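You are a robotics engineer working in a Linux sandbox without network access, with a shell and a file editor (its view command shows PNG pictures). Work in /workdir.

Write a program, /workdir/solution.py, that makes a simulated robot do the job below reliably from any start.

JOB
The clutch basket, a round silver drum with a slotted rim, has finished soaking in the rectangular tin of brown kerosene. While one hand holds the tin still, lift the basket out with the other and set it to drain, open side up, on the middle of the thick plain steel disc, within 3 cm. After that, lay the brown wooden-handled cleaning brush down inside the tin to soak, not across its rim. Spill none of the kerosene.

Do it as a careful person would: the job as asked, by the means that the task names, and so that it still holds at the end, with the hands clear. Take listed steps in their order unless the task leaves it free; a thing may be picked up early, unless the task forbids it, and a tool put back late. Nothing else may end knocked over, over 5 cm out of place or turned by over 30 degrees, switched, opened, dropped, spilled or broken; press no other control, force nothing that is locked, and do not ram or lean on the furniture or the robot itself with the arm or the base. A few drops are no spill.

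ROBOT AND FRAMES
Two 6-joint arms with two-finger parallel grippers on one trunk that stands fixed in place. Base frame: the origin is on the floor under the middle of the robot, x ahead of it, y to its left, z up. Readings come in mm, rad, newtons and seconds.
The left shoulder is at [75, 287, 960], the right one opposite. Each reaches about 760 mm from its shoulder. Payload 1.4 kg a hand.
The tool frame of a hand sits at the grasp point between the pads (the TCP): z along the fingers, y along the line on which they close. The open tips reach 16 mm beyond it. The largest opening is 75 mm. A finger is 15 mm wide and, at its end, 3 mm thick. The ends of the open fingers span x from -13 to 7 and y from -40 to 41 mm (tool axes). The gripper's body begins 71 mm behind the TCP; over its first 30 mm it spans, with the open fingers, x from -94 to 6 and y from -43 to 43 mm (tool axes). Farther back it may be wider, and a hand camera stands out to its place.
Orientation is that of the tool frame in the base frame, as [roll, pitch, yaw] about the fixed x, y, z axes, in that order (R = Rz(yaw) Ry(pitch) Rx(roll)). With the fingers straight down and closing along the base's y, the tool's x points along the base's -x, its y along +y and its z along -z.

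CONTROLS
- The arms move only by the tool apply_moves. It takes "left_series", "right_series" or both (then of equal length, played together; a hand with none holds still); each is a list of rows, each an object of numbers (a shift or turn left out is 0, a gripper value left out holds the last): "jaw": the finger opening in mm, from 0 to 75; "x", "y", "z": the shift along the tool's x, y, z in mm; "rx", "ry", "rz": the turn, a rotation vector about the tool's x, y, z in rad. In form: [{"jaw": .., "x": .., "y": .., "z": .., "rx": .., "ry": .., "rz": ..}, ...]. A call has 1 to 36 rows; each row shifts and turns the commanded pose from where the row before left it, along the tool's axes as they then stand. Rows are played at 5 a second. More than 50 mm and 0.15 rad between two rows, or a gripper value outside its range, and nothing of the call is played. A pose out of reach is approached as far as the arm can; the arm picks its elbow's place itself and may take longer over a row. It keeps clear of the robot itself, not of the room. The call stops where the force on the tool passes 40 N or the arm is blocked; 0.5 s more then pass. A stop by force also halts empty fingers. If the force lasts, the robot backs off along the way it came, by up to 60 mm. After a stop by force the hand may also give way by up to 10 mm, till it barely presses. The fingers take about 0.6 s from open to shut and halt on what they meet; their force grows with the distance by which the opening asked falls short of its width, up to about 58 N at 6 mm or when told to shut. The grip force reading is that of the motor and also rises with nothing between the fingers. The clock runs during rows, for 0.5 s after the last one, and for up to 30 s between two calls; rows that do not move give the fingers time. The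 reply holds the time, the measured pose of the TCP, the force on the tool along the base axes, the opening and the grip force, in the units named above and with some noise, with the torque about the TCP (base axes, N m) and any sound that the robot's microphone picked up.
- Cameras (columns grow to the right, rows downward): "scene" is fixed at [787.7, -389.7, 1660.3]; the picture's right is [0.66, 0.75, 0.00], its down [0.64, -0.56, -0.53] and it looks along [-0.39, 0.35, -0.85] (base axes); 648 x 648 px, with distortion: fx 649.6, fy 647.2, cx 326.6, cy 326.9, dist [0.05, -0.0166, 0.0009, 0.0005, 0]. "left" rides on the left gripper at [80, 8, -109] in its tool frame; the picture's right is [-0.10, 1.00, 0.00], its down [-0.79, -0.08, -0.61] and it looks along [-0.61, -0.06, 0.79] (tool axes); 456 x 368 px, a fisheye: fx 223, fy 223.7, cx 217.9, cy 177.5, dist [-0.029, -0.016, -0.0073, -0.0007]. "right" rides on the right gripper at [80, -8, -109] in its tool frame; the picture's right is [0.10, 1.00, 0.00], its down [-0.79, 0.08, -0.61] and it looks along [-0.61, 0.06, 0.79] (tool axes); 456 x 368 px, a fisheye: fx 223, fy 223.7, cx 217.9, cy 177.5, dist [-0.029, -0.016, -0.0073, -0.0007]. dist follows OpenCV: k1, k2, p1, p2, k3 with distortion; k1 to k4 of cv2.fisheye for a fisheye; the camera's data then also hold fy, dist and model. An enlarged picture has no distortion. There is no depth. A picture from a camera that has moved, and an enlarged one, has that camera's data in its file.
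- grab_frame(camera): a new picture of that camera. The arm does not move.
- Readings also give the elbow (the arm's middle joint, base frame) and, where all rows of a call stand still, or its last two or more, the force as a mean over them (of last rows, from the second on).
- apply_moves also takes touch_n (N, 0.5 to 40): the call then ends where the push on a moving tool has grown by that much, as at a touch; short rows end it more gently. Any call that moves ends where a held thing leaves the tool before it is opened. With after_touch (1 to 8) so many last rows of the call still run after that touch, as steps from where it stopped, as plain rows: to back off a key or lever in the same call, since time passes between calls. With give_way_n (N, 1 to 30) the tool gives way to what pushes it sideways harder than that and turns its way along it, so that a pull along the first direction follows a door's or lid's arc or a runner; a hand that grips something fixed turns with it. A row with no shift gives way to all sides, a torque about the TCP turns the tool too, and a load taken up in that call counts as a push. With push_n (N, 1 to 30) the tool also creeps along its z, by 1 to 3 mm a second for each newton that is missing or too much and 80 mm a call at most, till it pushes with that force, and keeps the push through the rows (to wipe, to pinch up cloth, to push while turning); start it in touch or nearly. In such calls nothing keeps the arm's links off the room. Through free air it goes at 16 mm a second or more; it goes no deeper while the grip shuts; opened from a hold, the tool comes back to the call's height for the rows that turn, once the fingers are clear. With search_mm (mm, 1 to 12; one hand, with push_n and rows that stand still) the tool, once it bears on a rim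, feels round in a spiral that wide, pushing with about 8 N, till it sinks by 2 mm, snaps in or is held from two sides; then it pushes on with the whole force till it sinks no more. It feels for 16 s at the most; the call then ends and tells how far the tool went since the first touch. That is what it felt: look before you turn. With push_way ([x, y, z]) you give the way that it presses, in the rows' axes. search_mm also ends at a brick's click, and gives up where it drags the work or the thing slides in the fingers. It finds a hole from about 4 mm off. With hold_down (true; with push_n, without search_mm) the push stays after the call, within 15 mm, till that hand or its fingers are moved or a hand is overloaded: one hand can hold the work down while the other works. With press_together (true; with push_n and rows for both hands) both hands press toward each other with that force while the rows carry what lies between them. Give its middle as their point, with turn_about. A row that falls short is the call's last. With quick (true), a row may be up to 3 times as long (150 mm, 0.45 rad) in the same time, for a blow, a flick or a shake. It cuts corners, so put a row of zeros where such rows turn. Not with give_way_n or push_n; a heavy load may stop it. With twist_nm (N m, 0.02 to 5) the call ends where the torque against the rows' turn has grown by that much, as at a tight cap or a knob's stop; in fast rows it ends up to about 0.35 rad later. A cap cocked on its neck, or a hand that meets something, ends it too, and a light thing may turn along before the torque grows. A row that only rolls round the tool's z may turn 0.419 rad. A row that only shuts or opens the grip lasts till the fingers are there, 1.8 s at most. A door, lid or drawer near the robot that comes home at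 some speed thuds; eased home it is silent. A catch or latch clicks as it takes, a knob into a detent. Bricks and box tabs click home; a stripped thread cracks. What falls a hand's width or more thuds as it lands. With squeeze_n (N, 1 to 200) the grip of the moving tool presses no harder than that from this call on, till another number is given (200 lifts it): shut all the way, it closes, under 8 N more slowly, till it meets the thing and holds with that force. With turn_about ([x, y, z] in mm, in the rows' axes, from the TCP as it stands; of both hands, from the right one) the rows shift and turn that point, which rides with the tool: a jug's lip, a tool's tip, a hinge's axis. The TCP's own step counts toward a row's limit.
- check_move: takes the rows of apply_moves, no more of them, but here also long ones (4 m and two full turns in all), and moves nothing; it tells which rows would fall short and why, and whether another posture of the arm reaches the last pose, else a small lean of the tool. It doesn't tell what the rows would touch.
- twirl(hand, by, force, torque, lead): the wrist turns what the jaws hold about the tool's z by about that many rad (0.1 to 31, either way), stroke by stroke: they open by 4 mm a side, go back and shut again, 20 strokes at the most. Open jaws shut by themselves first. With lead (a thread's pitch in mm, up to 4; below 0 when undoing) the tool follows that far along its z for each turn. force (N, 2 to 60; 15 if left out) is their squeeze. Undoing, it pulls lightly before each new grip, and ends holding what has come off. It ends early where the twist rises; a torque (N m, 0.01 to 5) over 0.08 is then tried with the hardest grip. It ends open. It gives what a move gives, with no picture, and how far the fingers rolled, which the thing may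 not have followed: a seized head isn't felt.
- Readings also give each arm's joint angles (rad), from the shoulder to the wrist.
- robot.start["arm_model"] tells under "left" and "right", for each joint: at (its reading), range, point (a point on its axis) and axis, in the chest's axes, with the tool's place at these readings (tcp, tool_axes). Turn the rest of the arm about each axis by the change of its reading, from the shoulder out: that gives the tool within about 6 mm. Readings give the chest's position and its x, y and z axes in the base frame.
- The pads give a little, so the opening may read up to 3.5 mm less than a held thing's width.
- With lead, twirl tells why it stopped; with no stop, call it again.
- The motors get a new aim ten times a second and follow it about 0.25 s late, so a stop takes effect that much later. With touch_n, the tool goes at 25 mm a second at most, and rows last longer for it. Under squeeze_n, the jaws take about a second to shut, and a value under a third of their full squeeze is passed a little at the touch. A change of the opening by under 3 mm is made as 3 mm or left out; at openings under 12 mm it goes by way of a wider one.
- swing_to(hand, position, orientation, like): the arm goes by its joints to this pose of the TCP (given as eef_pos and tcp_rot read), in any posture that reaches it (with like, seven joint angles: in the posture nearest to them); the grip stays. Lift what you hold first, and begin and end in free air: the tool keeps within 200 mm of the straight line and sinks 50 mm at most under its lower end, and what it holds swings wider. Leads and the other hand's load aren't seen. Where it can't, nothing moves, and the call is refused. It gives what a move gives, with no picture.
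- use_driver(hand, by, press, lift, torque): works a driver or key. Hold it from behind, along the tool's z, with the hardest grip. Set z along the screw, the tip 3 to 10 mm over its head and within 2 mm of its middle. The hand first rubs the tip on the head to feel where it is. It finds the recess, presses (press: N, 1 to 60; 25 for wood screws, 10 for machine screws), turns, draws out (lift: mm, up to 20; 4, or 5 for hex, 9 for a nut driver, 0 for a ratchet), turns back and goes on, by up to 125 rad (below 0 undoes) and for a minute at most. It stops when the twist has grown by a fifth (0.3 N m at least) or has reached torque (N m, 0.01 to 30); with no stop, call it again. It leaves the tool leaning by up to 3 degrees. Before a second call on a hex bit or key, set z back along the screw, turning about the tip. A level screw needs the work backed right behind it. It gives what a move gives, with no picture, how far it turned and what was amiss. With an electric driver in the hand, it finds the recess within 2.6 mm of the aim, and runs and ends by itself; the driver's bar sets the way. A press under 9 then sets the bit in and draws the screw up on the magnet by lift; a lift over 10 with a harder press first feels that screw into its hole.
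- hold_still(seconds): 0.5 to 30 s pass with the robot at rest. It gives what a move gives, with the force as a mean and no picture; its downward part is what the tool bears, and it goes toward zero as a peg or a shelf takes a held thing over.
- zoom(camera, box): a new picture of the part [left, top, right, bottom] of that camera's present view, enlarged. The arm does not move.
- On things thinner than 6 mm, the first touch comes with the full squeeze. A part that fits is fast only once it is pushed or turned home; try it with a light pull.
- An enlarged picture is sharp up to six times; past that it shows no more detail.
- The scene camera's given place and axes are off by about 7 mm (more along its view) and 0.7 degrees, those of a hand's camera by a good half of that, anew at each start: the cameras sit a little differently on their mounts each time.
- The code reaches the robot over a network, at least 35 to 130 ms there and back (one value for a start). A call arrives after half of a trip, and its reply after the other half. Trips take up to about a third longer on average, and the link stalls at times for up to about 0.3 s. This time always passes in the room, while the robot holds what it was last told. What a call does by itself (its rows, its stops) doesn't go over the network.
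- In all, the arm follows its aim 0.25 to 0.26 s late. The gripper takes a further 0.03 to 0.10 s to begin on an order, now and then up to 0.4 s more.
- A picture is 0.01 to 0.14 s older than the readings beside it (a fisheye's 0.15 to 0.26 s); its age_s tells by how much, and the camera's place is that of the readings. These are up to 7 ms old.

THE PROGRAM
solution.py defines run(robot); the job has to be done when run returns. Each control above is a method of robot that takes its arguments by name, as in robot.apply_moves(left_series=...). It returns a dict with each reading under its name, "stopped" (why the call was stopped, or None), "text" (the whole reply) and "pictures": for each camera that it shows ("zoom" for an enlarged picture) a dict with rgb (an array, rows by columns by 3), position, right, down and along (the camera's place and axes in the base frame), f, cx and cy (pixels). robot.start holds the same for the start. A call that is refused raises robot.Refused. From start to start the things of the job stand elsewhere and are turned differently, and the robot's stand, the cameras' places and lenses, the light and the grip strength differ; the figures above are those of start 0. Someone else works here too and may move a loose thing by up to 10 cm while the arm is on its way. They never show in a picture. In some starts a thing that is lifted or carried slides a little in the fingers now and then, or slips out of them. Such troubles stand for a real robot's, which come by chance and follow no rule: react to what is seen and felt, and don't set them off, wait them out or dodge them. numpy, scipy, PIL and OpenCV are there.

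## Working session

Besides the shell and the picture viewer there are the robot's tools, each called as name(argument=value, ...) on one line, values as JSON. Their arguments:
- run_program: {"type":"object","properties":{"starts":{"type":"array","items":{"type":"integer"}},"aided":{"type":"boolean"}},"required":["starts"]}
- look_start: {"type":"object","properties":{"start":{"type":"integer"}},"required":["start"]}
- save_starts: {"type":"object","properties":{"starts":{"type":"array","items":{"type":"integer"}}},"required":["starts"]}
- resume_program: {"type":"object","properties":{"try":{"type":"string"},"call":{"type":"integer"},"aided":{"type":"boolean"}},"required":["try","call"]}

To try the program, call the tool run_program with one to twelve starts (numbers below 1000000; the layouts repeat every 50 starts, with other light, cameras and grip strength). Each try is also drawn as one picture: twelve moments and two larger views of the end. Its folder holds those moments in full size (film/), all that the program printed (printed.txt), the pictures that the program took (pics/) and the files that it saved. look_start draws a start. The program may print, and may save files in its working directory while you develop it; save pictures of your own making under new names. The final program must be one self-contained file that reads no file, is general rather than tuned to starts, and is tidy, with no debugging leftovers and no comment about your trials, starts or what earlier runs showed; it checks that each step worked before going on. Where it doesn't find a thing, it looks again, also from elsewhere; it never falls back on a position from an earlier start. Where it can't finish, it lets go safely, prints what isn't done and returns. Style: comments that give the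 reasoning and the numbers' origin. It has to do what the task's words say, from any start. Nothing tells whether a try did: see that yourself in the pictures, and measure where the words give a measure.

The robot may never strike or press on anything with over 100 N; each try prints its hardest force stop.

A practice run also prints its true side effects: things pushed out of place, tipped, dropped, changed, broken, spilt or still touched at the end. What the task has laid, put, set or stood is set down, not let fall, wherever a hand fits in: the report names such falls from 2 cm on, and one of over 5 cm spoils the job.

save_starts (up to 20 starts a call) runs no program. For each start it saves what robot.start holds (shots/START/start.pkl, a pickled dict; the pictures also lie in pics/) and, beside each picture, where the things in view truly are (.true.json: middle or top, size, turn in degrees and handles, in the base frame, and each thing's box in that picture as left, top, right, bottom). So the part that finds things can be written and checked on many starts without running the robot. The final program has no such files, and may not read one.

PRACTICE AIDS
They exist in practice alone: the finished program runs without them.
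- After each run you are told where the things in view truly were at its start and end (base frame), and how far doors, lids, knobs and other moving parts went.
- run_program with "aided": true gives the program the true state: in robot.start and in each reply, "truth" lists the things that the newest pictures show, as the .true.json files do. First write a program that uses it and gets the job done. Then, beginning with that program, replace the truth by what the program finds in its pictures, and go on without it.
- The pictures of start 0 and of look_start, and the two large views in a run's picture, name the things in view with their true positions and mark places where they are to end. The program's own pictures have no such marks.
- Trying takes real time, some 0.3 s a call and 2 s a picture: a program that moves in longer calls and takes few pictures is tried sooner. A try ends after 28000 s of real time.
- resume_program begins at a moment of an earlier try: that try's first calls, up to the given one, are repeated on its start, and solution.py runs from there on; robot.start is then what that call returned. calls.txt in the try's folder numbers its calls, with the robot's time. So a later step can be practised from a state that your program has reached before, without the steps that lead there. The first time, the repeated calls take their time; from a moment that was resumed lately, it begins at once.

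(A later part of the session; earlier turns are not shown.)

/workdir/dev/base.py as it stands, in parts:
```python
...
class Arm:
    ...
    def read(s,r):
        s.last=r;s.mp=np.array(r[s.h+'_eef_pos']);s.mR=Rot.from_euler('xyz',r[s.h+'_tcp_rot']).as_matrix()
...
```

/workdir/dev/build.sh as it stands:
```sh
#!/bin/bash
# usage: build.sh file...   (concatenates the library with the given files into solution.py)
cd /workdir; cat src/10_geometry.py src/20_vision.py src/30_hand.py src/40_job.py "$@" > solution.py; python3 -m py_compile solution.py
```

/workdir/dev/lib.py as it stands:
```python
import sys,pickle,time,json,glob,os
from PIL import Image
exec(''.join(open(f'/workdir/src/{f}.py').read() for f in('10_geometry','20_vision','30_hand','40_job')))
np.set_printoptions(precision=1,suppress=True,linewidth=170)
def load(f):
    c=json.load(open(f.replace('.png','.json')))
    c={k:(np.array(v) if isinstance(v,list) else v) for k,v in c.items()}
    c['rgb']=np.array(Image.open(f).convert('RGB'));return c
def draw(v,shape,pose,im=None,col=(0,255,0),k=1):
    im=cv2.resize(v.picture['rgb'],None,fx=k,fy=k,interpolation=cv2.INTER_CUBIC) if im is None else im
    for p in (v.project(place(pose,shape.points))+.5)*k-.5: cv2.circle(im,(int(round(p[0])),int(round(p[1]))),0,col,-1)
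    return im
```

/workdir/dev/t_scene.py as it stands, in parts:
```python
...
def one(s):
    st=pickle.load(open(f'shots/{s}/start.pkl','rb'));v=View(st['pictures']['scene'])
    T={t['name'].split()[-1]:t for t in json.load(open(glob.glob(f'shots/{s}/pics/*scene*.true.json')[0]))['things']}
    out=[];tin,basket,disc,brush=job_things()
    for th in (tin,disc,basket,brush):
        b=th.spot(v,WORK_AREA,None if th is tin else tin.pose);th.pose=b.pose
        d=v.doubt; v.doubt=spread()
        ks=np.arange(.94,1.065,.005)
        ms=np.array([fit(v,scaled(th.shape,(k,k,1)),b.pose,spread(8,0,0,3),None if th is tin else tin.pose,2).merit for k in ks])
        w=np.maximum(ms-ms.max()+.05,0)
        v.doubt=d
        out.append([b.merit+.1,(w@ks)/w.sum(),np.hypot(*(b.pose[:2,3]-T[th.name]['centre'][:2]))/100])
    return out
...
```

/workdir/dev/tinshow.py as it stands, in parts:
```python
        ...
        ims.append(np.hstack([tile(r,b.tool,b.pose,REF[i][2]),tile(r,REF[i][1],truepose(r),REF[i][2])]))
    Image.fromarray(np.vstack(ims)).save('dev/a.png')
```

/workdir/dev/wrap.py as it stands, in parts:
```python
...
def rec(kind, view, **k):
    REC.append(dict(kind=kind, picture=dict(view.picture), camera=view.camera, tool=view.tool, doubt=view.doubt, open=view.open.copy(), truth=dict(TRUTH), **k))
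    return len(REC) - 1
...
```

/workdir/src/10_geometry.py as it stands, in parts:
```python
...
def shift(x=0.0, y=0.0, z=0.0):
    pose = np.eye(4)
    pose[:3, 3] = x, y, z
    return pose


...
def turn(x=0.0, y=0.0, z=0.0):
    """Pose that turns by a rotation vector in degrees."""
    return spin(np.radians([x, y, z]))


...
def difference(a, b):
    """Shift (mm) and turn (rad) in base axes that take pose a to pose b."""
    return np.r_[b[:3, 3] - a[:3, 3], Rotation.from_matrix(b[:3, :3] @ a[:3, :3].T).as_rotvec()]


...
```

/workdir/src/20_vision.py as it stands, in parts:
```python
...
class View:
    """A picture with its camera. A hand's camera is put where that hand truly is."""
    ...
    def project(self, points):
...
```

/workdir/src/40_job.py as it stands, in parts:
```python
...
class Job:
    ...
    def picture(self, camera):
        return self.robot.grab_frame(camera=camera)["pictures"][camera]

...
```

```bash
cd /workdir; grep -n "" runs/026_start113/log.txt | sed -n '/left release/,$p' | grep -v "! move\|! play" | cut -c1-158 | head -70
```

```text
46:125.2 left release [506.3 172.1 821.6] az-4 t37
47:127.2 #23 spot tin left m0.78 [548.   66.1 835. ] y-5 p-0 r0 hand [ 0.1 -0.  -1.7 -0.2  0.2  0.1] T[561.0, 69.0, 797.0] y-90.0 s0
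48:128.9 left plan [560.2 487.7 776.9] az79 t25
49:135.6 #24 spot brush left m0.64 [536.1 454.1 772.5] y-107 p-1 r0 hand [-0.1 -0.2  3.2  0.5 -0.  -0.2] T[543.0, 458.0, 767.0] y-102.0 s1
50:138.2 #25 spot brush left m0.67 [538.2 454.6 772.5] y-107 p-1 r0 hand [-0.1 -0.  -0.8 -0.2  0.1 -0.1] T[543.0, 458.0, 767.0] y-102.0 s1
51:140.6 left MISS [546.8 483.4 900. ] az73 t25 [-5.3 -0.  -3.  -0.1  0.3 -0.1] [ 1.2  3.4 -8.   4.3  2.2 -1.2]
53:150.5 left plan [546.8 483.4 776.9] az73 t25
54:153.5 #26 spot brush left m0.69 [537.1 455.6 772.5] y-106 p-1 r0 hand [ 0.1 -0.1  1.   0.1 -0.1 -0. ] T[543.0, 458.0, 767.0] y-102.0 s1
56:166.1 left plan [545.6 484.4 776.9] az74 t25
57:169.2 #27 spot brush left m0.68 [537.1 455.3 772.5] y-106 p-1 r0 hand [-0.   0.   0.4 -0.  -0.   0. ] T[543.0, 458.0, 767.0] y-102.0 s1
58:176.4 left MISS [545.6 484.2 825. ] az74 t25 [ 6.3  0.4  6.1  0.6 -1.7 -0.3] [ 0.3  3.9 -2.3  3.5  1.2 -2.1]
59:176.4 #28 spot brush left m0.58 [532.  459.6 772.5] y-107 p-1 r0 hand [ 0.   0.  -0.1  0.   0.   0. ] T[543.0, 458.0, 767.0] y-102.0 s1
60:179.1   ! lower something is in the way of the left hand
61:182.9 left MISS [557.2 488.3 900. ] az73 t28 [-3.2  2.2 -4.9 -0.4  0.9 -0. ] [ 1.   2.1 -6.6  3.2  2.3 -1.3]
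62:183.9 left plan [540.6 488.4 776.9] az73 t25
63:187.3 #29 spot brush left m0.66 [537.4 453.8 772.5] y-107 p-1 r0 hand [-0.   0.   0.4 -0.  -0.   0. ] T[543.0, 458.0, 767.0] y-102.0 s1
64:194.6 #30 spot brush left m0.56 [532.  459.3 772.5] y-106 p-1 r0 hand [ 0.  -0.  -0.1  0.1  0.  -0. ] T[543.0, 458.0, 767.0] y-102.0 s1
65:197.2   ! lower something is in the way of the left hand
66:202.8 left plan [540.5 488.2 776.9] az74 t25
67:206.0 #31 spot brush left m0.65 [537.5 454.1 772.5] y-107 p-1 r0 hand [-0.   0.  -0.1 -0.1  0.   0. ] T[543.0, 458.0, 767.0] y-102.0 s1
68:213.3 #32 spot brush left m0.57 [533.4 458.1 772.5] y-107 p-1 r0 hand [ 0.3 -0.3 -0.6 -0.1 -0.1  0.1] T[543.0, 458.0, 767.0] y-102.0 s1
69:215.9   ! lower something is in the way of the left hand
70:220.5 left plan [542.  486.9 776.9] az73 t25
71:223.6 #33 spot brush left m0.66 [538.1 453.4 772.5] y-106 p-1 r0 hand [ 0.  -0.   0.7  0.  -0.1 -0. ] T[543.0, 458.0, 767.0] y-102.0 s1
73:235.0 left plan [546.7 482.3 776.9] az74 t25
74:237.2 #34 spot brush left m0.66 [538.2 454.1 772.5] y-107 p-1 r0 hand [-0.  -0.  -0.3 -0.  -0.   0. ] T[543.0, 458.0, 767.0] y-102.0 s1
75:244.5 #35 spot brush left m0.58 [532.8 458.8 772.5] y-107 p-1 r0 hand [ 0.   0.  -0.5  0.1 -0.  -0. ] T[543.0, 458.0, 767.0] y-102.0 s1
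76:247.0   ! lower something is in the way of the left hand
77:250.6 left MISS [552.9 486.9 900. ] az74 t27 [-1.1  0.2 -7.5 -0.5  0.4 -0.2] [ 1.   2.8 -6.8  3.4  2.4 -1.4]
78:251.6 left plan [541.4 487.6 776.9] az73 t25
79:254.8 #36 spot brush left m0.67 [538.1 454.1 772.5] y-106 p-1 r0 hand [-0.  -0.   0.7 -0.1 -0.1 -0. ] T[543.0, 458.0, 767.0] y-102.0 s1
80:262.2 #37 spot brush left m0.56 [534.6 459.  772.5] y-106 p-1 r0 hand [ 0.2 -0.3 -2.7  0.  -0.1  0. ] T[543.0, 458.0, 767.0] y-102.0 s1
81:266.2 left lowered [543.  488.  782.9] az74 t25 [-0.6 -1.3 -2.2 -0.1  0.5 -0.1]
82:267.6 left touch 1.2 [ 1.1 -0.8  1.2  0.1  0.1  0. ]
83:270.4 left grip 20.2
86:275.4 left release [541.4 492.2 886.8] az73 t26
87:276.6 left MISS [527.4 492.2 900. ] az73 t26 [ 5.5  2.5 -2.5  1.6  1.  -1.1] [ 0.3 -0.2 -1.2  1.   0.7 -0.8]
88:276.6 #38 spot brush left m0.58 [538.8 480.1 772.5] y-106 p-1 r0 hand [ 0.  -0.   1.4  0.  -0.1  0. ] T[546.0, 485.0, 767.0] y-101.0 s1
89:278.3 left plan [547.1 509.1 776.9] az74 t25
90:282.2 #39 spot brush left m0.65 [540.7 481.  772.5] y-106 p-1 r0 hand [-0.1 -0.1  1.2  0.  -0.1 -0. ] T[546.0, 485.0, 767.0] y-101.0 s1
91:286.6 #40 spot brush left m0.57 [537.9 482.  772.5] y-106 p-1 r0 hand [ 0.2 -0.  -3.3  0.3 -0.3  0. ] T[546.0, 485.0, 767.0] y-101.0 s1
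92:290.3 left lowered [546.1 511.  782.9] az74 t25 [-0.8  0.3 -1.9 -0.   0.2  0. ]
93:291.5 left touch 1.3 [-0.3 -0.7  1.3 -0.   0.2 -0. ]
94:294.1 left grip 20.2
95:297.5 #41 held brush m0.53 [524.2 482.4 890.7] y-106 p2 r-0 slid [ 1.   1.  -1.4  3.5 -1.  -0.7] open 20.0 T[533.0, 485.0, 882.0] y-101.0 s3
96:297.5 left plan [468.9 353.5 780.9] az111 t23
97:308.0 left lowered [468.9 353.5 810.9] az111 t23 [-0.9 -0.  -2.5  0.1  0.4  0. ]
98:309.2 left lowered [468.9 353.5 790.9] az111 t23 [-1.1 -0.9 -2.3  0.   0.5 -0. ]
99:311.4 left touch 1.1 [-0.1 -0.   1.1 -0.1  0.3 -0.2]
100:314.1 left release [468.  353.1 782.3] az110 t23
101:317.7 #42 spot brush left m0.55 [477.5 320.  780.1] y-70 p-6 r1 hand [-0.   0.2 -1.2  0.2  0.1  0. ] T[486.0, 335.0, 767.0] y-66.0 s1
102:319.4 left plan [467.  348.4 781.9] az-70 t32
103:328.2 #43 spot brush left m0.73 [489.2 335.5 772.5] y-70 p-1 r0 hand [ 0.  -0.  -4.1  0.3  0.4  0. ] T[486.0, 335.0, 767.0] y-66.0 s1
104:330.1 #44 spot brush left m0.74 [487.  335.4 772.5] y-70 p-1 r0 hand [ 0.1  0.  -1.5  0.2  0.1  0.1] T[486.0, 335.0, 767.0] y-66.0 s1
105:334.9 #45 spot brush left m0.70 [486.6 338.8 772.5] y-70 p-1 r0 hand [ 0.  -0.2  1.5  0.2  0.2 -0. ] T[486.0, 335.0, 767.0] y-66.0 s1
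106:339.5 left lowered [476.4 367.2 782.9] az-70 t27 [-0.6 -0.3 -2.4 -0.2  0.3  0.1]
107:343.1 left touch -4.3 [ 0.2 -0.3 -4.3 -0.2 -0.1  0.1]
108:345.9 left grip 20.2
109:349.5 #46 held brush m0.44 [486.1 339.1 896. ] y-71 p2 r0 slid [-2.   0.1 -5.4  2.8  1.1 -0.9] open 20.2 T[488.0, 336.0, 896.0] y-67.0 s1
110:349.5 left plan [506.4 131.2 859.3] az-59 t19
113:354.4 left release [491.2 254.6 911.5] az-65 t24
114:355.4 #47 spot brush left m0.29 [487.2  61.9 848.2] y83 p-2 r-4 hand [ 0.   0.1 -0.1  0.   0.1  0.1] T[452.0, 394.0, 767.0] y-69.0 s1
115:358.4 #48 spot brush left m0.23 [501.7 277.8 777.8] y108 p1 r-3 hand [ 1.5 -0.8 -3.4  0.2  0.4  0.4] T[452.0, 394.0, 767.0] y-69.0 s1
116:364.7 #49 spot brush left m0.53 [471.4 369.9 774.3] y-72 p-7 r1 hand [ 3.2 -8.2 -0.1 -6.6 -2.3  1.1] T[452.0, 394.0, 767.0] y-69.0 s1
117:372.1 left plan [462.  398.8 775.6] az-72 t33
118:375.0 #50 spot brush left m0.64 [465.6 378.5 772.5] y-71 p-1 r0 hand [ 0.1 -0.1 -2.6  0.3 -0.  -0.1] T[452.0, 394.0, 767.0] y-69.0 s1
119:378.7 #51 spot brush left m0.57 [460.1 383.6 772.5] y-72 p-1 r0 hand [ 0.3 -0.3  0.5  0.5  0.   0.2] T[452.0, 394.0, 767.0] y-69.0 s1
120:382.4 left lowered [450.9 412.3 782.9] az-72 t27 [-0.1  0.3 -0.4 -0.1 -0.   0.1]
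121:386.6 left touch -6.1 [ 0.2  0.3 -6.1 -0.   0.   0. ]
122:389.3 left grip 20.2
```

```bash
cd /workdir; cat > dev/st.py <<'E'
import pickle,numpy as np,sys
np.set_printoptions(precision=1,suppress=True,linewidth=220)
S=pickle.load(open(f'runs/{sys.argv[1]}/steps.pkl','rb'))
for s in S:
    if float(sys.argv[2])<=s['t']<=float(sys.argv[3]):
        print(f"{s['t']:.1f}",s['name'][0],s['carried'] and s['carried'][:2],s['pos'].round(),'miss',s['miss'].round(),'load',np.degrees(s['load']),'lag',np.degrees(s['aim']-s['after']),'q',np.degrees(s['after']).round())
E
python3 dev/st.py 026_start113 128 166; tail -n +100 runs/026_start113/calls.txt | head -3 | cut -c1-300
```

```text
133.6 l None [538. 443. 900.] miss [-10.  -1.  -7.  -2.   1.  -0.] load [ 0.1  0.1 -0.4  0.6  0.3 -1.7] lag [ 0.8  2.3 -4.9  2.3  2.7 -0.7] q [-13.  49.  54.  68. 113.  62.]
134.6 l None [538. 443. 900.] miss [-2.  4.  1.  0. -0.  0.] load [ 0.7  1.7 -4.6  1.9  2.4 -1. ] lag [ 1.3  3.1 -6.2  3.2  2.8 -0.5] q [-13.  50.  51.  69. 115.  63.]
135.6 l None [538. 443. 900.] miss [ 0.  0.  0. -0. -0.  0.] load [ 1.1  2.5 -5.8  2.8  2.5 -0.7] lag [ 1.3  2.9 -5.9  3.   2.7 -0.7] q [-12.  51.  49.  70. 115.  63.]
138.2 l None [532. 440. 900.] miss [ 2.  1. -1.  0. -0.  0.] load [ 1.2  2.5 -5.8  2.8  2.5 -0.7] lag [ 1.1  1.  -4.2  2.   1.9 -1.5] q [-12.  48.  56.  64. 114.  57.]
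140.6 l None [547. 483. 900.] miss [-5. -0. -3. -0.  0. -0.] load [ 1.2  1.6 -4.6  2.3  2.2 -1.2] lag [ 1.2  4.  -8.9  4.6  1.9 -1.2] q [-17.  54.  45.  67. 113.  52.]
142.2 l None [547. 483. 825.] miss [12. -4. 18.  1. -2.  0.] load [ 1.2  3.4 -8.   4.3  2.2 -1.2] lag [ 0.5  3.8 -3.4  1.4  1.8 -1.8] q [-16.  57.  53.  55. 113.  53.]
143.2 l None [547. 483. 825.] miss [10. -3. 13.  1. -2.  0.] load [ 0.6  3.4 -3.7  1.7  2.1 -1.5] lag [-0.2  3.6 -1.7  1.1  1.3 -2.6] q [-16.  56.  55.  53. 113.  53.]
144.1 l None [547. 483. 825.] miss [12. -1. 11.  1. -2. -0.] load [-0.1  3.4 -2.   1.4  1.6 -2.3] lag [-0.9  4.6 -0.7  2.2  0.9 -2.6] q [-16.  56.  56.  52. 113.  53.]
145.1 l None [547. 483. 825.] miss [11. -0. 10.  1. -3. -0.] load [-0.7  4.  -1.   1.9  1.2 -2.3] lag [-1.4  5.3 -0.2  3.8  0.5 -2.4] q [-16.  56.  56.  51. 113.  53.]
146.9 l None [558. 483. 900.] miss [-32.   4. -50.  -4.   8.   1.] load [-1.2  4.7 -0.6  3.5  0.7 -2.3] lag [ 0.7  2.6 -6.1  3.1  2.2 -1.2] q [-18.  58.  48.  66. 112.  51.]
148.5 l None [558. 483. 900.] miss [ -6.   3. -10.  -1.   1.   0.] load [ 0.5  3.2 -5.8  3.5  1.9 -1.5] lag [ 1.2  2.1 -7.3  3.3  2.6 -1.2] q [-17.  56.  44.  65. 113.  52.]
149.5 l None [558. 483. 900.] miss [-2.  1.  2. -0.  0.  0.] load [ 1.1  2.7 -6.9  3.5  2.3 -1.4] lag [ 1.4  2.3 -7.3  3.4  2.5 -1.2] q [-16.  55.  43.  66. 113.  52.]
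152.5 l None [534. 440. 900.] miss [ 3. -1.  2. -0.  0. -0.] load [ 1.2  2.7 -7.   3.5  2.3 -1.4] lag [ 1.2  1.3 -4.6  2.   2.7 -0.9] q [-12.  48.  54.  65. 114.  57.]
153.5 l None [534. 440. 900.] miss [ 1.  0. -1.  0.  0. -0.] load [ 1.2  1.9 -5.   2.3  2.4 -1.2] lag [ 1.1  0.8 -3.9  1.6  2.7 -0.8] q [-12.  48.  55.  65. 114.  57.]
156.1 l None [546. 484. 900.] miss [-3.  0.  1.  0.  0.  0.] load [ 1.2  1.4 -4.2  2.   2.4 -1.1] lag [ 1.1  3.5 -7.3  3.6  1.9 -1.4] q [-17.  54.  44.  68. 113.  53.]
157.7 l None [546. 484. 825.] miss [13.  0. 16.  1. -2.  0.] load [ 1.2  2.9 -6.9  3.2  2.2 -1.1] lag [ 0.7  3.1 -2.5  1.4  1.1 -1.7] q [-16.  57.  53.  54. 114.  53.]
158.7 l None [546. 484. 825.] miss [10.  1. 12.  1. -2.  0.] load [ 0.8  2.9 -2.9  1.7  1.4 -1.4] lag [ 0.4  2.9 -1.5  2.   0.8 -2.2] q [-17.  56.  56.  52. 113.  53.]
159.7 l None [546. 484. 825.] miss [10.  1. 10.  1. -3. -0.] load [ 0.5  2.9 -1.8  1.7  1.1 -1.9] lag [ 0.1  4.5 -1.5  3.8  0.5 -2.3] q [-17.  56.  57.  51. 113.  53.]
160.7 l None [546. 484. 825.] miss [ 9.  0.  9.  1. -2. -0.] load [ 0.2  3.9 -1.8  3.5  0.8 -2. ] lag [-0.2  5.3 -1.7  5.   0.3 -2.5] q [-17.  56.  57.  52. 113.  53.]
162.5 l None [554. 485. 900.] miss [-30.  -4. -43.  -4.   8.  -0.] load [-0.1  4.7 -1.8  4.6  0.6 -2.2] lag [ 0.8  3.2 -7.   3.6  2.  -1.2] q [-18.  57.  48.  67. 112.  52.]
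164.1 l None [554. 485. 900.] miss [ -4.   2. -11.  -1.   1.   0.] load [ 0.7  3.8 -6.7  3.9  1.8 -1.5] lag [ 1.3  2.5 -8.   3.9  2.5 -1.1] q [-17.  56.  44.  66. 113.  53.]
165.1 l None [554. 485. 900.] miss [-2.  0. -1. -0.  1.  0.] load [ 1.1  3.1 -7.6  3.9  2.3 -1.4] lag [ 1.3  2.1 -7.2  3.3  2.6 -1.2] q [-17.  56.  42.  67. 113.  53.]
100 133.6 s apply_moves
101 134.6 s apply_moves
102 135.6 s apply_moves
```

```bash
cd /workdir; cat dev/resume.py; sed -n 92,104p runs/026_start113/calls.txt; python3 dev/st.py 026_start113 120 134; ls runs/026_start113 runs/026_start113/pics | head -30 | tr '\n' ' '
```

```text
_run2 = run
_init = Job.__init__
def init(self, robot):
    _init(self, robot)
    self.left.shut = self.left.opening < 10
    if self.left.shut: self.tin.pose = shift(614, -33, 835)
Job.__init__ = init
def run(robot):
    robot.start.setdefault('arm_model', MODEL)
    _run2(robot)
92 119.1 s apply_moves
93 119.2 s grab_frame
94 119.8 s grab_frame
95 123.6 s apply_moves
96 125.2 s apply_moves
97 127.2 s apply_moves
98 127.3 s grab_frame
99 128.9 s apply_moves
100 133.6 s apply_moves
101 134.6 s apply_moves
102 135.6 s apply_moves
103 135.7 s grab_frame
104 138.2 s apply_moves
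123.6 r None [ 280. -220. 1010.] miss [ 1.  0.  3.  0. -0.  0.] load [ 0.   0.1 -0.1 -0.1 -0.3 -0. ] lag [ 0.2 -0.6  0.3 -0.2 -0.4 -0.2] q [16. -3. 98. 81. 88. 15.]
127.2 l None [506. 172. 900.] miss [ 0. -1.  1. -2. -0.  1.] load [-0.1  0.1  0.2 -0.1 -0.3 -0.2] lag [ 0.3 -0.1 -0.8  1.   0.6 -2. ] q [ 18.  23. 101.  20.  98.  13.]
133.6 l None [538. 443. 900.] miss [-10.  -1.  -7.  -2.   1.  -0.] load [ 0.1  0.1 -0.4  0.6  0.3 -1.7] lag [ 0.8  2.3 -4.9  2.3  2.7 -0.7] q [-13.  49.  54.  68. 113.  62.]
runs/026_start113: calls.txt film film.png log.txt pics printed.txt rec.pkl solution.py steps.pkl  runs/026_start113/pics: 000_left.json 000_left.png 000_right.json 000_right.png 000_scene.json 000_scene.png 001_scene.json 001_scene.png 002_scene.json 002_scene.png 003_scene.json 003_scene.png 004_scene.json 004_scene.png 007_left.json 007_left.png 010_left.json 010_left.png 
```

View /workdir/runs/026_start113/film.png

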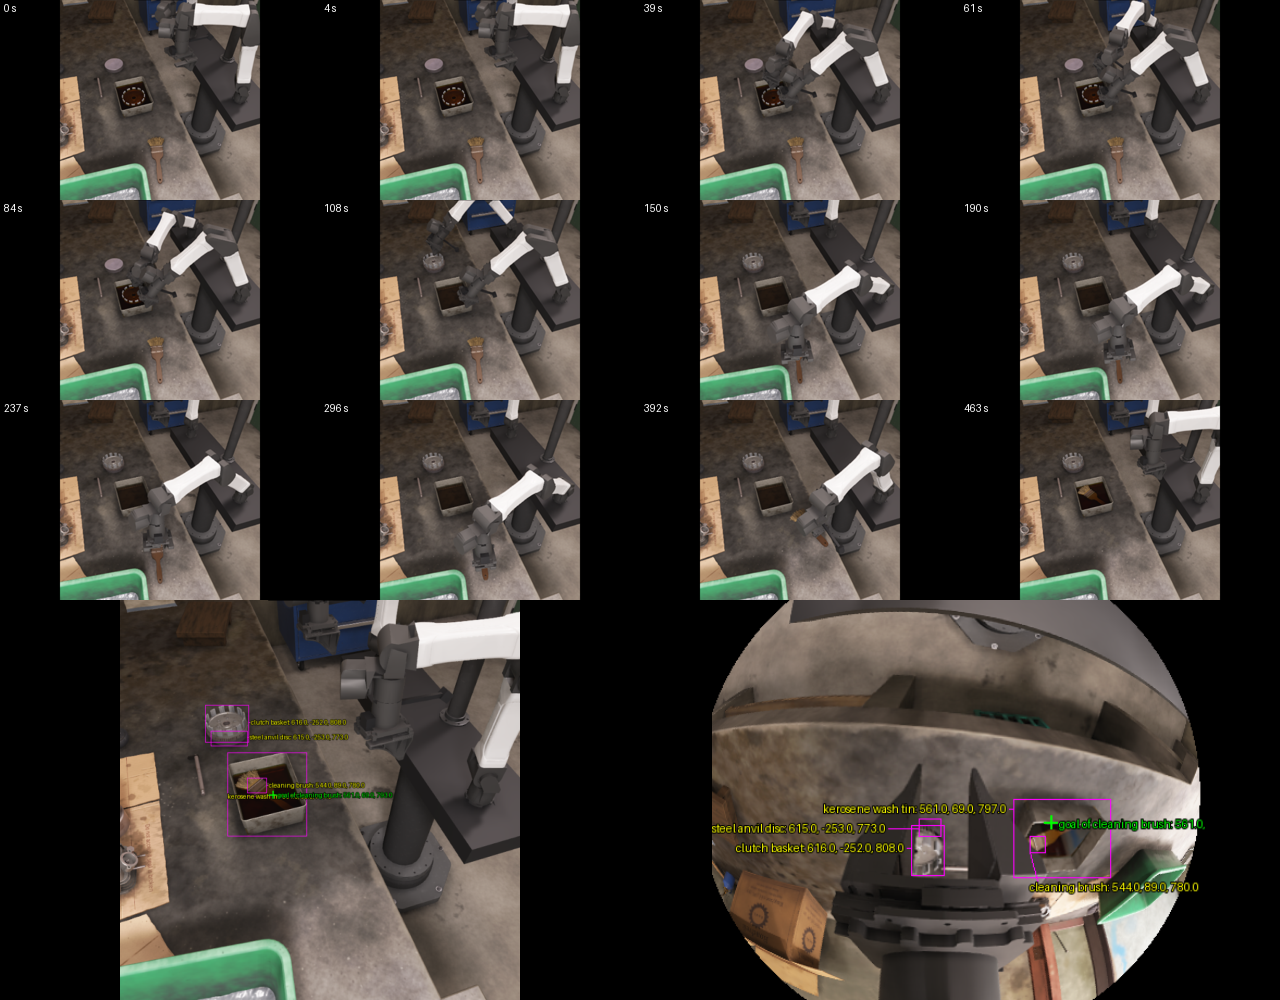

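```bash
cd /workdir; sed -n 104,116p runs/026_start113/calls.txt | tr '\n' ';'; python3 dev/st.py 026_start113 170 181; cat > dev/exp7.py <<'E'

def run(robot):
    np.set_printoptions(precision=1, suppress=True, linewidth=200)
    print(robot.start['text'][:900])
    for k in range(4):
        R = Rotation.from_euler('xyz', robot.start['left_tcp_rot']).as_matrix()
        d = R.T @ (0, 0, -8)
        r = robot.apply_moves(left_series=[dict(x=d[0], y=d[1], z=d[2]), dict(x=0.), dict(x=0.)])
        print(r['left_eef_pos'], r['left_force'], r['left_torque'], np.degrees(r['left_joint angles']), r['left_elbow'], r['text'][:150].split('left_eef')[0])
    robot.grab_frame(camera='scene'); robot.grab_frame(camera='left')
E
dev/build.sh dev/exp7.py
```

```text
104 138.2 s apply_moves;105 138.2 s grab_frame;106 140.6 s apply_moves;107 142.2 s apply_moves;108 143.2 s apply_moves;109 144.1 s apply_moves;110 145.1 s apply_moves;111 146.9 s apply_moves;112 148.5 s apply_moves;113 149.5 s apply_moves;114 150.5 s apply_moves;115 152.5 s apply_moves;116 153.5 s apply_moves;171.8 l None [546. 484. 900.] miss [-5. -0. -2.  0.  0.  0.] load [ 1.2  1.2 -3.5  1.6  2.5 -1. ] lag [ 1.1  3.6 -7.6  3.8  1.8 -1.6] q [-17.  54.  45.  67. 113.  53.]
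173.4 l None [546. 484. 825.] miss [11.  0. 14.  1. -1. -0.] load [ 1.2  3.  -7.3  3.4  2.1 -1.4] lag [ 0.7  2.9 -2.6  1.   1.3 -2. ] q [-16.  57.  53.  55. 113.  53.]
174.4 l None [546. 484. 825.] miss [10.  2. 10.  1. -3.  0.] load [ 0.9  3.  -3.   1.3  1.6 -1.7] lag [ 0.5  3.4 -2.9  3.2  1.  -2.2] q [-17.  56.  57.  50. 113.  53.]
175.4 l None [546. 484. 825.] miss [ 6. -0.  8.  0. -1. -0.] load [ 0.7  3.  -3.   2.8  1.3 -1.9] lag [ 0.3  3.7 -1.9  2.7  0.9 -2.3] q [-17.  57.  56.  53. 113.  53.]
176.4 l None [546. 484. 825.] miss [ 6.  0.  6.  1. -2. -0.] load [ 0.5  3.1 -2.3  2.8  1.2 -2.1] lag [ 0.1  4.5 -2.3  3.9  0.9 -2.2] q [-17.  56.  57.  51. 113.  52.]
179.1 l None [546. 487. 807.] miss [11.  2. 20.  2. -3. -0.] load [ 0.3  3.9 -2.3  3.5  1.2 -2.1] lag [-0.3  6.1 -0.9  3.6  0.1 -2.5] q [-17.  55.  60.  47. 114.  52.]
```

resume_program(try="026_start113", call=110)

```text
start 113: the program ran to its end; ended at 150 s after 6 calls; force stops 0; side effects: tub is still touched; picture: runs/027_start113/film.png
truly, at the start (base frame, mm): clutch basket middle [560.0, 70.0, 785.0], turned -90.0 degrees; kerosene wash tin middle [560.0, 70.0, 797.0], turned -90.0 degrees; steel anvil disc middle [615.0, -253.0, 773.0], turned 103.0 degrees; cleaning brush middle [543.0, 458.0, 767.0], turned -102.0 degrees
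truly, at the end (base frame, mm): clutch basket middle [616.0, -252.0, 808.0], turned -103.0 degrees; kerosene wash tin middle [561.0, 69.0, 797.0], turned -90.0 degrees; steel anvil disc middle [615.0, -253.0, 773.0], turned 103.0 degrees; cleaning brush middle [543.0, 458.0, 767.0], turned -102.0 degrees; wash tub middle [822.0, 729.0, 841.0], turned -95.0 degrees; torn cardboard sheet middle [949.0, 578.0, 762.0], turned -90.0 degrees
t: 145.1
left_eef_pos: [560.6, 481.9, 832.7]
left_tcp_rot: [3.138, 0.495, -1.88]
left_force: [-2.9, -4.9, 13.2]
left_torque: [0.67, -0.76, -0.09]
left_opening: 56.2
left_grip_force: 0.1
left_joint angles: [-0.284, 0.977, 0.0, 0.981, 0.894, 1.977, 0.918]
left_elbow: [289.1, 367.1, 1108.1]
right_eef_pos: [276.8, -219.2, 1022.4]
right_tcp_rot: [3.081, 0.066, -3.129]
right_force: [0.9, 0.5, -0.5]
right_torque: [-0.02, -0.03, -0.01]
right_opening: 30.2
right_grip_force: 0.1
right_joint angles: [0.278, -0.058, 0.0, 1.703, 1.415, 1.529, 0.265]
right_elbow: [65.1, -298.8, 1224.0]
left joints allow a turn about the tool's z of: [2.967, -1.047]
chest position: [-0.5, -0.1, 960.0]
chest axes: [[1.0, 0.0, 0.0003], [0.0, 1.0, 0.0003], [-0.0003, -0.0003, 1.0]]
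[562.0, 482.7, 831.5] [-0.9, -5.2, 15.2] [0.72, -0.87, -0.12] [-16.4  55.5   0.   57.4  49.6 113.4  52.5] [287.9, 367.1, 1109.0] t: 146.3

[563.5, 483.8, 830.2] [-1.7, -5.3, 15.7] [0.79, -1.11, -0.08] [-16.4  55.2   0.   58.6  47.9 113.5  52.5] [287.0, 366.9, 1111.1] t: 147.5

[567.8, 486.1, 826.8] [-3.9, -5.2, 15.6] [0.78, -0.86, -0.07] [-16.5  55.1   0.   59.9  45.3 113.6  52.4] [287.0, 366.9, 1111.1] t: 148.7

[571.5, 488.3, 822.9] [-4.4, -5.8, 15.4] [0.89, -0.99, -0.08] [-16.5  55.3   0.   60.7  43.2 113.8  52.4] [287.0, 367.0, 1110.0] t: 149.8
```

```bash
cd /workdir; python3 - <<'E'
import json,glob,numpy as np,collections
rel=collections.defaultdict(list);br=[]
for s in range(40):
    T={}
    for f in glob.glob(f'shots/{s}/pics/*.true.json'):
        for t in json.load(open(f))['things']: T[t['name']]=t
    tin=np.array(T['kerosene wash tin']['centre'])
    for n,t in T.items():
        if 'centre' in t: rel[n].append((*(np.array(t['centre'])-(*tin[:2],0)),t.get('yaw',0),*t.get('size',(0,0,0))))
    b=T['cleaning brush'];br.append((s,*(np.array(b['centre'])-tin)[:2],b['yaw']))
np.set_printoptions(precision=0,suppress=True,linewidth=200)
for n,v in rel.items(): v=np.array(v);print(n,len(v),np.median(v,0),'range xy',v[:,:2].min(0),v[:,:2].max(0))
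print(np.array(sorted(br,key=lambda b:-b[2])[:10]).T)
E
ls runs/027_start113/pics | tail -4
```

```text
clutch basket 40 [  0.   0. 785. -90. 134. 134.  43.] range xy [0. 0.] [0. 0.]
kerosene wash tin 40 [  0.   0. 797. -90. 210. 170.  75.] range xy [0. 0.] [0. 0.]
steel anvil disc 40 [  -2. -294.  773.  -20.  118.  118.   26.] range xy [-146. -384.] [  86. -194.]
cleaning brush 40 [-60. 255. 767. -18. 172.  57.  17.] range xy [-163.  168.] [ 74. 390.]
gear shift shaft 3 [ 179. -162.  766.  -90.  165.   34.   14.] range xy [ 179. -162.] [ 179. -162.]
[[  18.   13.    7.   24.   37.    6.   39.   15.   34.   10.]
 [ -63.  -17.  -57.  -79. -108.  -90.   33.  -86.  -46.  -89.]
 [ 390.  389.  368.  354.  341.  334.  305.  295.  290.  289.]
 [-106. -102.  -71. -106. -119.  -49. -161.  -22.  156. -136.]]
139_scene.json
139_scene.png
140_left.json
140_left.png
```

View /workdir/runs/027_start113/film.png

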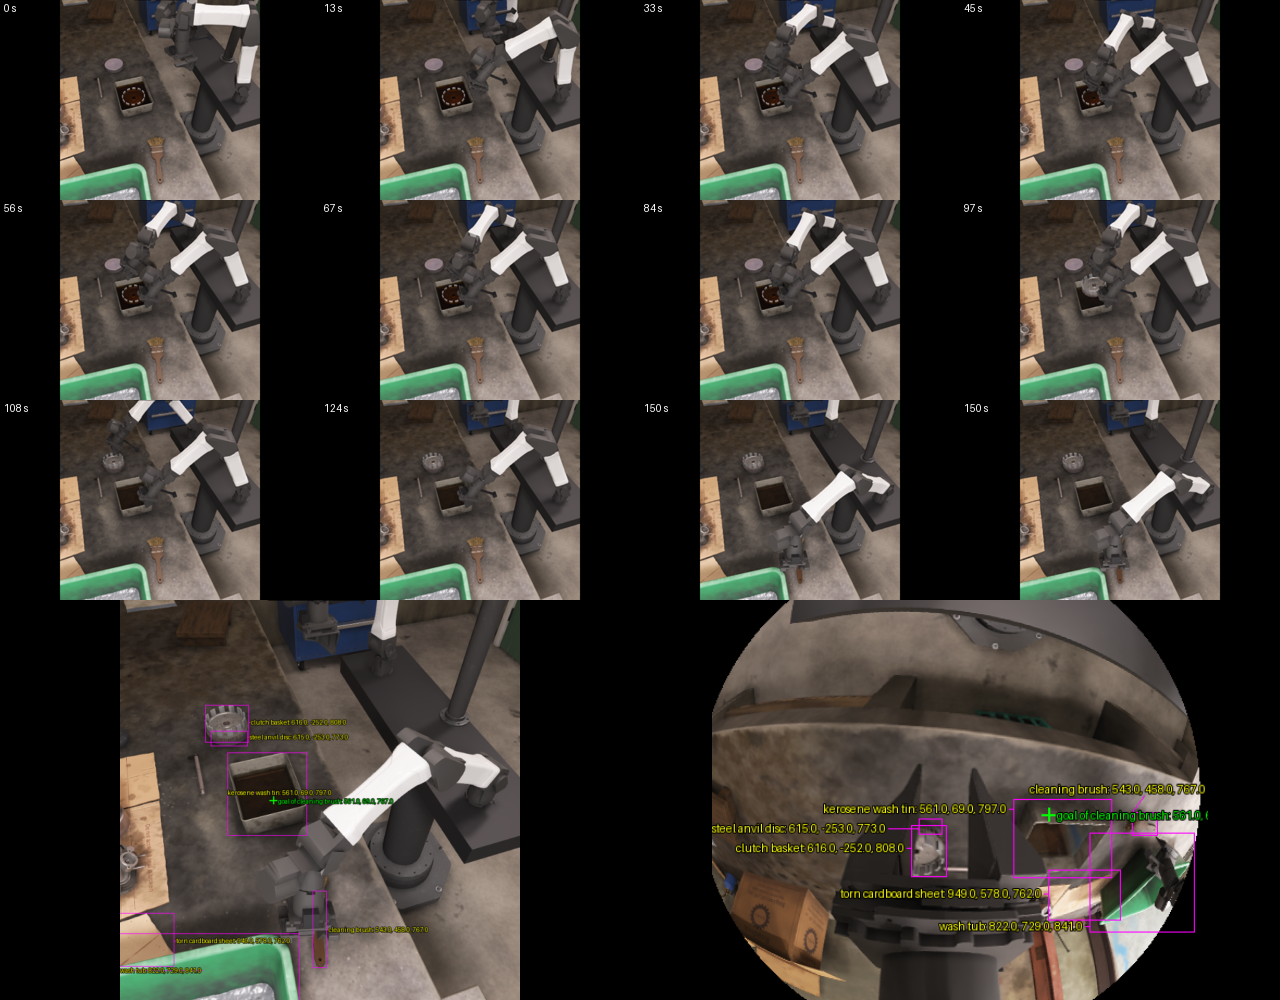

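```bash
cd /workdir; cat > dev/x.py <<'E'
import pickle,numpy as np,glob,os
np.set_printoptions(precision=1,suppress=True,linewidth=220)
for d in sorted(glob.glob('runs/02[456]_*')):
    S=pickle.load(open(d+'/steps.pkl','rb'));L=open(d+'/log.txt').read()
    t=[float(l.split()[0]) for l in L.splitlines() if 'left release' in l][0]
    stops=[(l.split()[0],'right' in l) for l in L.splitlines() if '! play' in l]
    mx=lambda n,a,b:np.degrees(max([np.abs(s['load']).max() for s in S if s['name']==n and not s['carried'] and a<s['t']<b] or [0]))
    print(d[5:],'L after tin %.1f'%mx('left',t,t+14),'L end %.1f'%np.degrees(np.abs(S[-1]['load']).max()),'R end %.1f'%np.degrees(np.abs([s for s in S if s['name']=='right'][-1]['load']).max()),stops or '')
E
python3 dev/x.py | awk '{ if (NF>11 || $5>1.5) print }'; cat > dev/exp7.py <<'E'

def run(robot):
    np.set_printoptions(precision=1, suppress=True, linewidth=200)
    print([t for t in robot.start.get('truth', []) if 'tub' in t['name']])
    def pose_of(r):
        p = shift(*r['left_eef_pos']); p[:3, :3] = Rotation.from_euler('xyz', r['left_tcp_rot']).as_matrix(); return p
    def go(r, d, n):
        d = pose_of(r)[:3, :3].T @ d / n
        return robot.apply_moves(left_series=[dict(x=d[0], y=d[1], z=d[2])] * n + [dict(x=0.)])
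    r = go(robot.start, np.array((-60, -60, 90.)), 5)
    r = robot.grab_frame(camera='left')
    print([t for t in r.get('truth', []) if 'tub' in t['name']])
    for k in range(3):
        p = pose_of(r)
        if k == 2: p = shift(0, -10, 0) @ p @ turn(y=5)
        r2 = robot.swing_to(hand='left', position=p[:3, 3].tolist(), orientation=Rotation.from_matrix(p[:3, :3]).as_euler('xyz').tolist(), like=r['left_joint angles'])
        print('swing', round(r2['t'] - r['t'], 1), difference(p, pose_of(r2)) * [1, 1, 1, 57, 57, 57], r2['stopped'], r2['text'].split('left_eef')[0])
        r = robot.apply_moves(left_series=[dict(x=0.)] * 3)
        print('still', difference(p, pose_of(r)) * [1, 1, 1, 57, 57, 57])
    r = robot.apply_moves(left_series=[dict(z=-10.)] * 3 + [dict(z=10.)] * 3 + [dict(x=0.)])
    print('back', difference(p, pose_of(r)) * [1, 1, 1, 57, 57, 57])
E
dev/build.sh dev/exp7.py
```

```text
024_start10 L after tin 2.1 L end 0.7 R end 0.8 [('49.5', True), ('205.2', False)]
024_start56 L after tin 0.4 L end 0.3 R end 0.5 [('105.8', False)]
024_start59 L after tin 0.6 L end 0.6 R end 0.6 [('119.8', False)]
024_start65 L after tin 0.7 L end 0.6 R end 0.3 [('114.2', False)]
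025_start74 L after tin 2.6 L end 2.5 R end 0.8 [('48.6', True)]
025_start75 L after tin 0.7 L end 0.5 R end 0.5 [('114.0', False)]
026_start100 L after tin 2.8 L end 0.6 R end 0.7 [('51.6', True), ('144.0', False)]
026_start112 L after tin 1.6 L end 0.8 R end 0.5 [('197.8', False)]
026_start113 L after tin 5.8 L end 0.6 R end 0.3 [('54.6', True), ('273.2', False), ('352.0', False)]
026_start133 L after tin 2.1 L end 1.8 R end 4.2 [('92.3', True), ('95.4', True)]
```

resume_program(try="026_start113", call=110, aided=true)

```text
start 113: the program crashed; ended at 147 s after 2 calls; force stops 0; side effects: none; picture: runs/028_start113/film.png
truly, at the start (base frame, mm): clutch basket middle [560.0, 70.0, 785.0], turned -90.0 degrees; kerosene wash tin middle [560.0, 70.0, 797.0], turned -90.0 degrees; steel anvil disc middle [615.0, -253.0, 773.0], turned 103.0 degrees; cleaning brush middle [543.0, 458.0, 767.0], turned -102.0 degrees
truly, at the end (base frame, mm): clutch basket middle [616.0, -252.0, 808.0], turned -103.0 degrees; kerosene wash tin middle [561.0, 69.0, 797.0], turned -90.0 degrees; steel anvil disc middle [615.0, -253.0, 773.0], turned 103.0 degrees; cleaning brush middle [543.0, 458.0, 767.0], turned -102.0 degrees; wash tub middle [817.0, 719.0, 838.0], turned -98.0 degrees
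[{'name': 'wash tub', 'centre': [815.0, 722.0, 841.0], 'size': [495.0, 368.0, 150.0], 'yaw': -95.0, 'tilt': 1, 'foot_top_z': [759.0, 923.0]}]
[{'name': 'wash tub', 'centre': [817.0, 719.0, 838.0], 'size': [495.0, 368.0, 150.0], 'yaw': -98.0, 'tilt': 0, 'foot_top_z': [763.0, 913.0]}]
Traceback (most recent call last):
  File "solution.py", line 1434, in run
    p = pose_of(r)
  File "solution.py", line 1426, in pose_of
    p = shift(*r['left_eef_pos']); p[:3, :3] = Rotation.from_euler('xyz', r['left_tcp_rot']).as_matrix(); return p
               ~^^^^^^^^^^^^^^^^
KeyError: 'left_eef_pos'
```

```bash
cd /workdir; cat > dev/x.py <<'E'
import pickle,numpy as np,glob,collections
np.set_printoptions(precision=0,suppress=True,linewidth=220)
rel=collections.defaultdict(dict)
for d in sorted(glob.glob('runs/02[3456]_*')):
    R=pickle.load(open(d+'/rec.pkl','rb'));tin=np.array(R[0]['truth']['tin']['centre'])
    for r in R:
        for n,t in r['truth'].items():
            if 'centre' in t and n not in('tin','basket','disc','brush'): rel[t['name']].setdefault(d,(*(np.array(t['centre'])-(*tin[:2],0)),t.get('yaw',0),*t.get('size',(0,0,0))))
for n,v in rel.items():
    v=np.array(list(v.values()));print(n,len(v),np.median(v,0),'spread',np.ptp(v[:,:4],axis=0))
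E
python3 dev/x.py; sed -i "/r = robot.grab_frame(camera='left')/d; /for t in r.get('truth'/d" dev/exp7.py; dev/build.sh dev/exp7.py
```

```text
gear shift shaft 48 [ 179. -163.  766.  -90.  165.   34.   14.] spread [0. 1. 0. 0.]
main bearing ring 20 [422. -44. 886.   0.   0.   0.   0.] spread [0. 0. 0. 0.]
crankshaft 44 [422. -44. 883. -90. 107. 107. 214.] spread [0. 0. 0. 0.]
flywheel rotor 44 [422. -44. 786. -90. 109. 109.  45.] spread [0. 0. 0. 0.]
lower bearing ring 10 [422. -44. 816.   0.   0.   0.   0.] spread [0. 0. 0. 0.]
connecting rod 26 [431. -81. 851.   0.   0.   0.   0.] spread [0. 0. 0. 0.]
cylinder head 22 [407. 123. 806. -93. 121. 159.  85.] spread [0. 0. 0. 0.]
torn cardboard sheet 16 [388. 507. 762. -90. 541. 487.   3.] spread [0. 0. 0. 0.]
wash tub 17 [253. 649. 838. -95. 495. 368. 150.] spread [0. 0. 0. 0.]
slide sandal 2 [ 488. -430.  798.  -23.  270.  116.   75.] spread [0. 0. 0. 0.]
crumpled paper wrapper 1 [492.  43. 772.   0.   0.   0.   0.] spread [0. 0. 0. 0.]
```

resume_program(try="026_start113", call=110, aided=true)

```text
start 113: the program ran to its end; ended at 155 s after 8 calls; force stops 0; side effects: none; picture: runs/029_start113/film.png
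truly, at the start (base frame, mm): clutch basket middle [560.0, 70.0, 785.0], turned -90.0 degrees; kerosene wash tin middle [560.0, 70.0, 797.0], turned -90.0 degrees; steel anvil disc middle [615.0, -253.0, 773.0], turned 103.0 degrees; cleaning brush middle [543.0, 458.0, 767.0], turned -102.0 degrees
truly, at the end (base frame, mm): clutch basket middle [616.0, -252.0, 808.0], turned -103.0 degrees; kerosene wash tin middle [561.0, 69.0, 797.0], turned -90.0 degrees; steel anvil disc middle [615.0, -253.0, 773.0], turned 103.0 degrees; cleaning brush middle [543.0, 458.0, 767.0], turned -102.0 degrees
[{'name': 'wash tub', 'centre': [815.0, 722.0, 841.0], 'size': [495.0, 368.0, 150.0], 'yaw': -95.0, 'tilt': 1, 'foot_top_z': [759.0, 923.0]}]
swing 0.8 [ 0.4  0.3 -0.6  0.  -0.1 -0. ] None t: 147.7

still [ 0.   0.4 -0.5  0.1 -0.   0.1]
swing 0.8 [-0.1  0.4  0.   0.   0.   0. ] None t: 149.7

still [-0.1  0.4  0.   0.   0.   0. ]
swing 0.9 [-0.4 -0.1  3.3  0.6 -0.1 -0.2] None t: 151.7

still [-0.3  0.   3.4  0.6 -0.3 -0.3]
back [ 2.2 -1.7  5.4  0.7 -0.7  0.2]
```

```bash
cd /workdir; cat > dev/x.py <<'E'
from lib import *
ims=[];out=[]
for s in range(40):
    st=pickle.load(open(f'shots/{s}/start.pkl','rb'));v=View(st['pictures']['scene'])
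    T={t['name'].split()[-1]:t for t in json.load(open(glob.glob(f'shots/{s}/pics/*scene*.true.json')[0]))['things']}
    tin=np.r_[T['tin']['centre'][:2],0];p=v.project(np.array([(48,418,913),(75,440,760)])+tin)
    b=np.subtract(T['brush']['centre'],tin)
    out.append(f"{s}:{int(((p>0)&(p<648)).all(1).sum())}"+('*' if b[1]>300 else ''))
    if s in (0,1,2,3,6,7,13,18,24,37,39,15):
        im=v.picture['rgb'].copy()
        for q in p: cv2.circle(im,tuple(map(int,q)),6,(255,0,0),-1)
        ims.append(cv2.resize(im,(324,324),interpolation=cv2.INTER_AREA))
print(' '.join(out))
Image.fromarray(np.vstack([np.hstack(ims[i:i+4]) for i in (0,4,8)])).save('dev/a.png')
E
python3 dev/x.py
```

```text
0:1 1:2 2:1 3:1 4:0 5:1 6:0* 7:2* 8:2 9:0 10:0 11:0 12:0 13:2* 14:0 15:2 16:2 17:1 18:2* 19:1 20:0 21:0 22:0 23:0 24:1* 25:2 26:0 27:0 28:0 29:0 30:0 31:0 32:0 33:0 34:0 35:0 36:0 37:2* 38:2 39:2*
```

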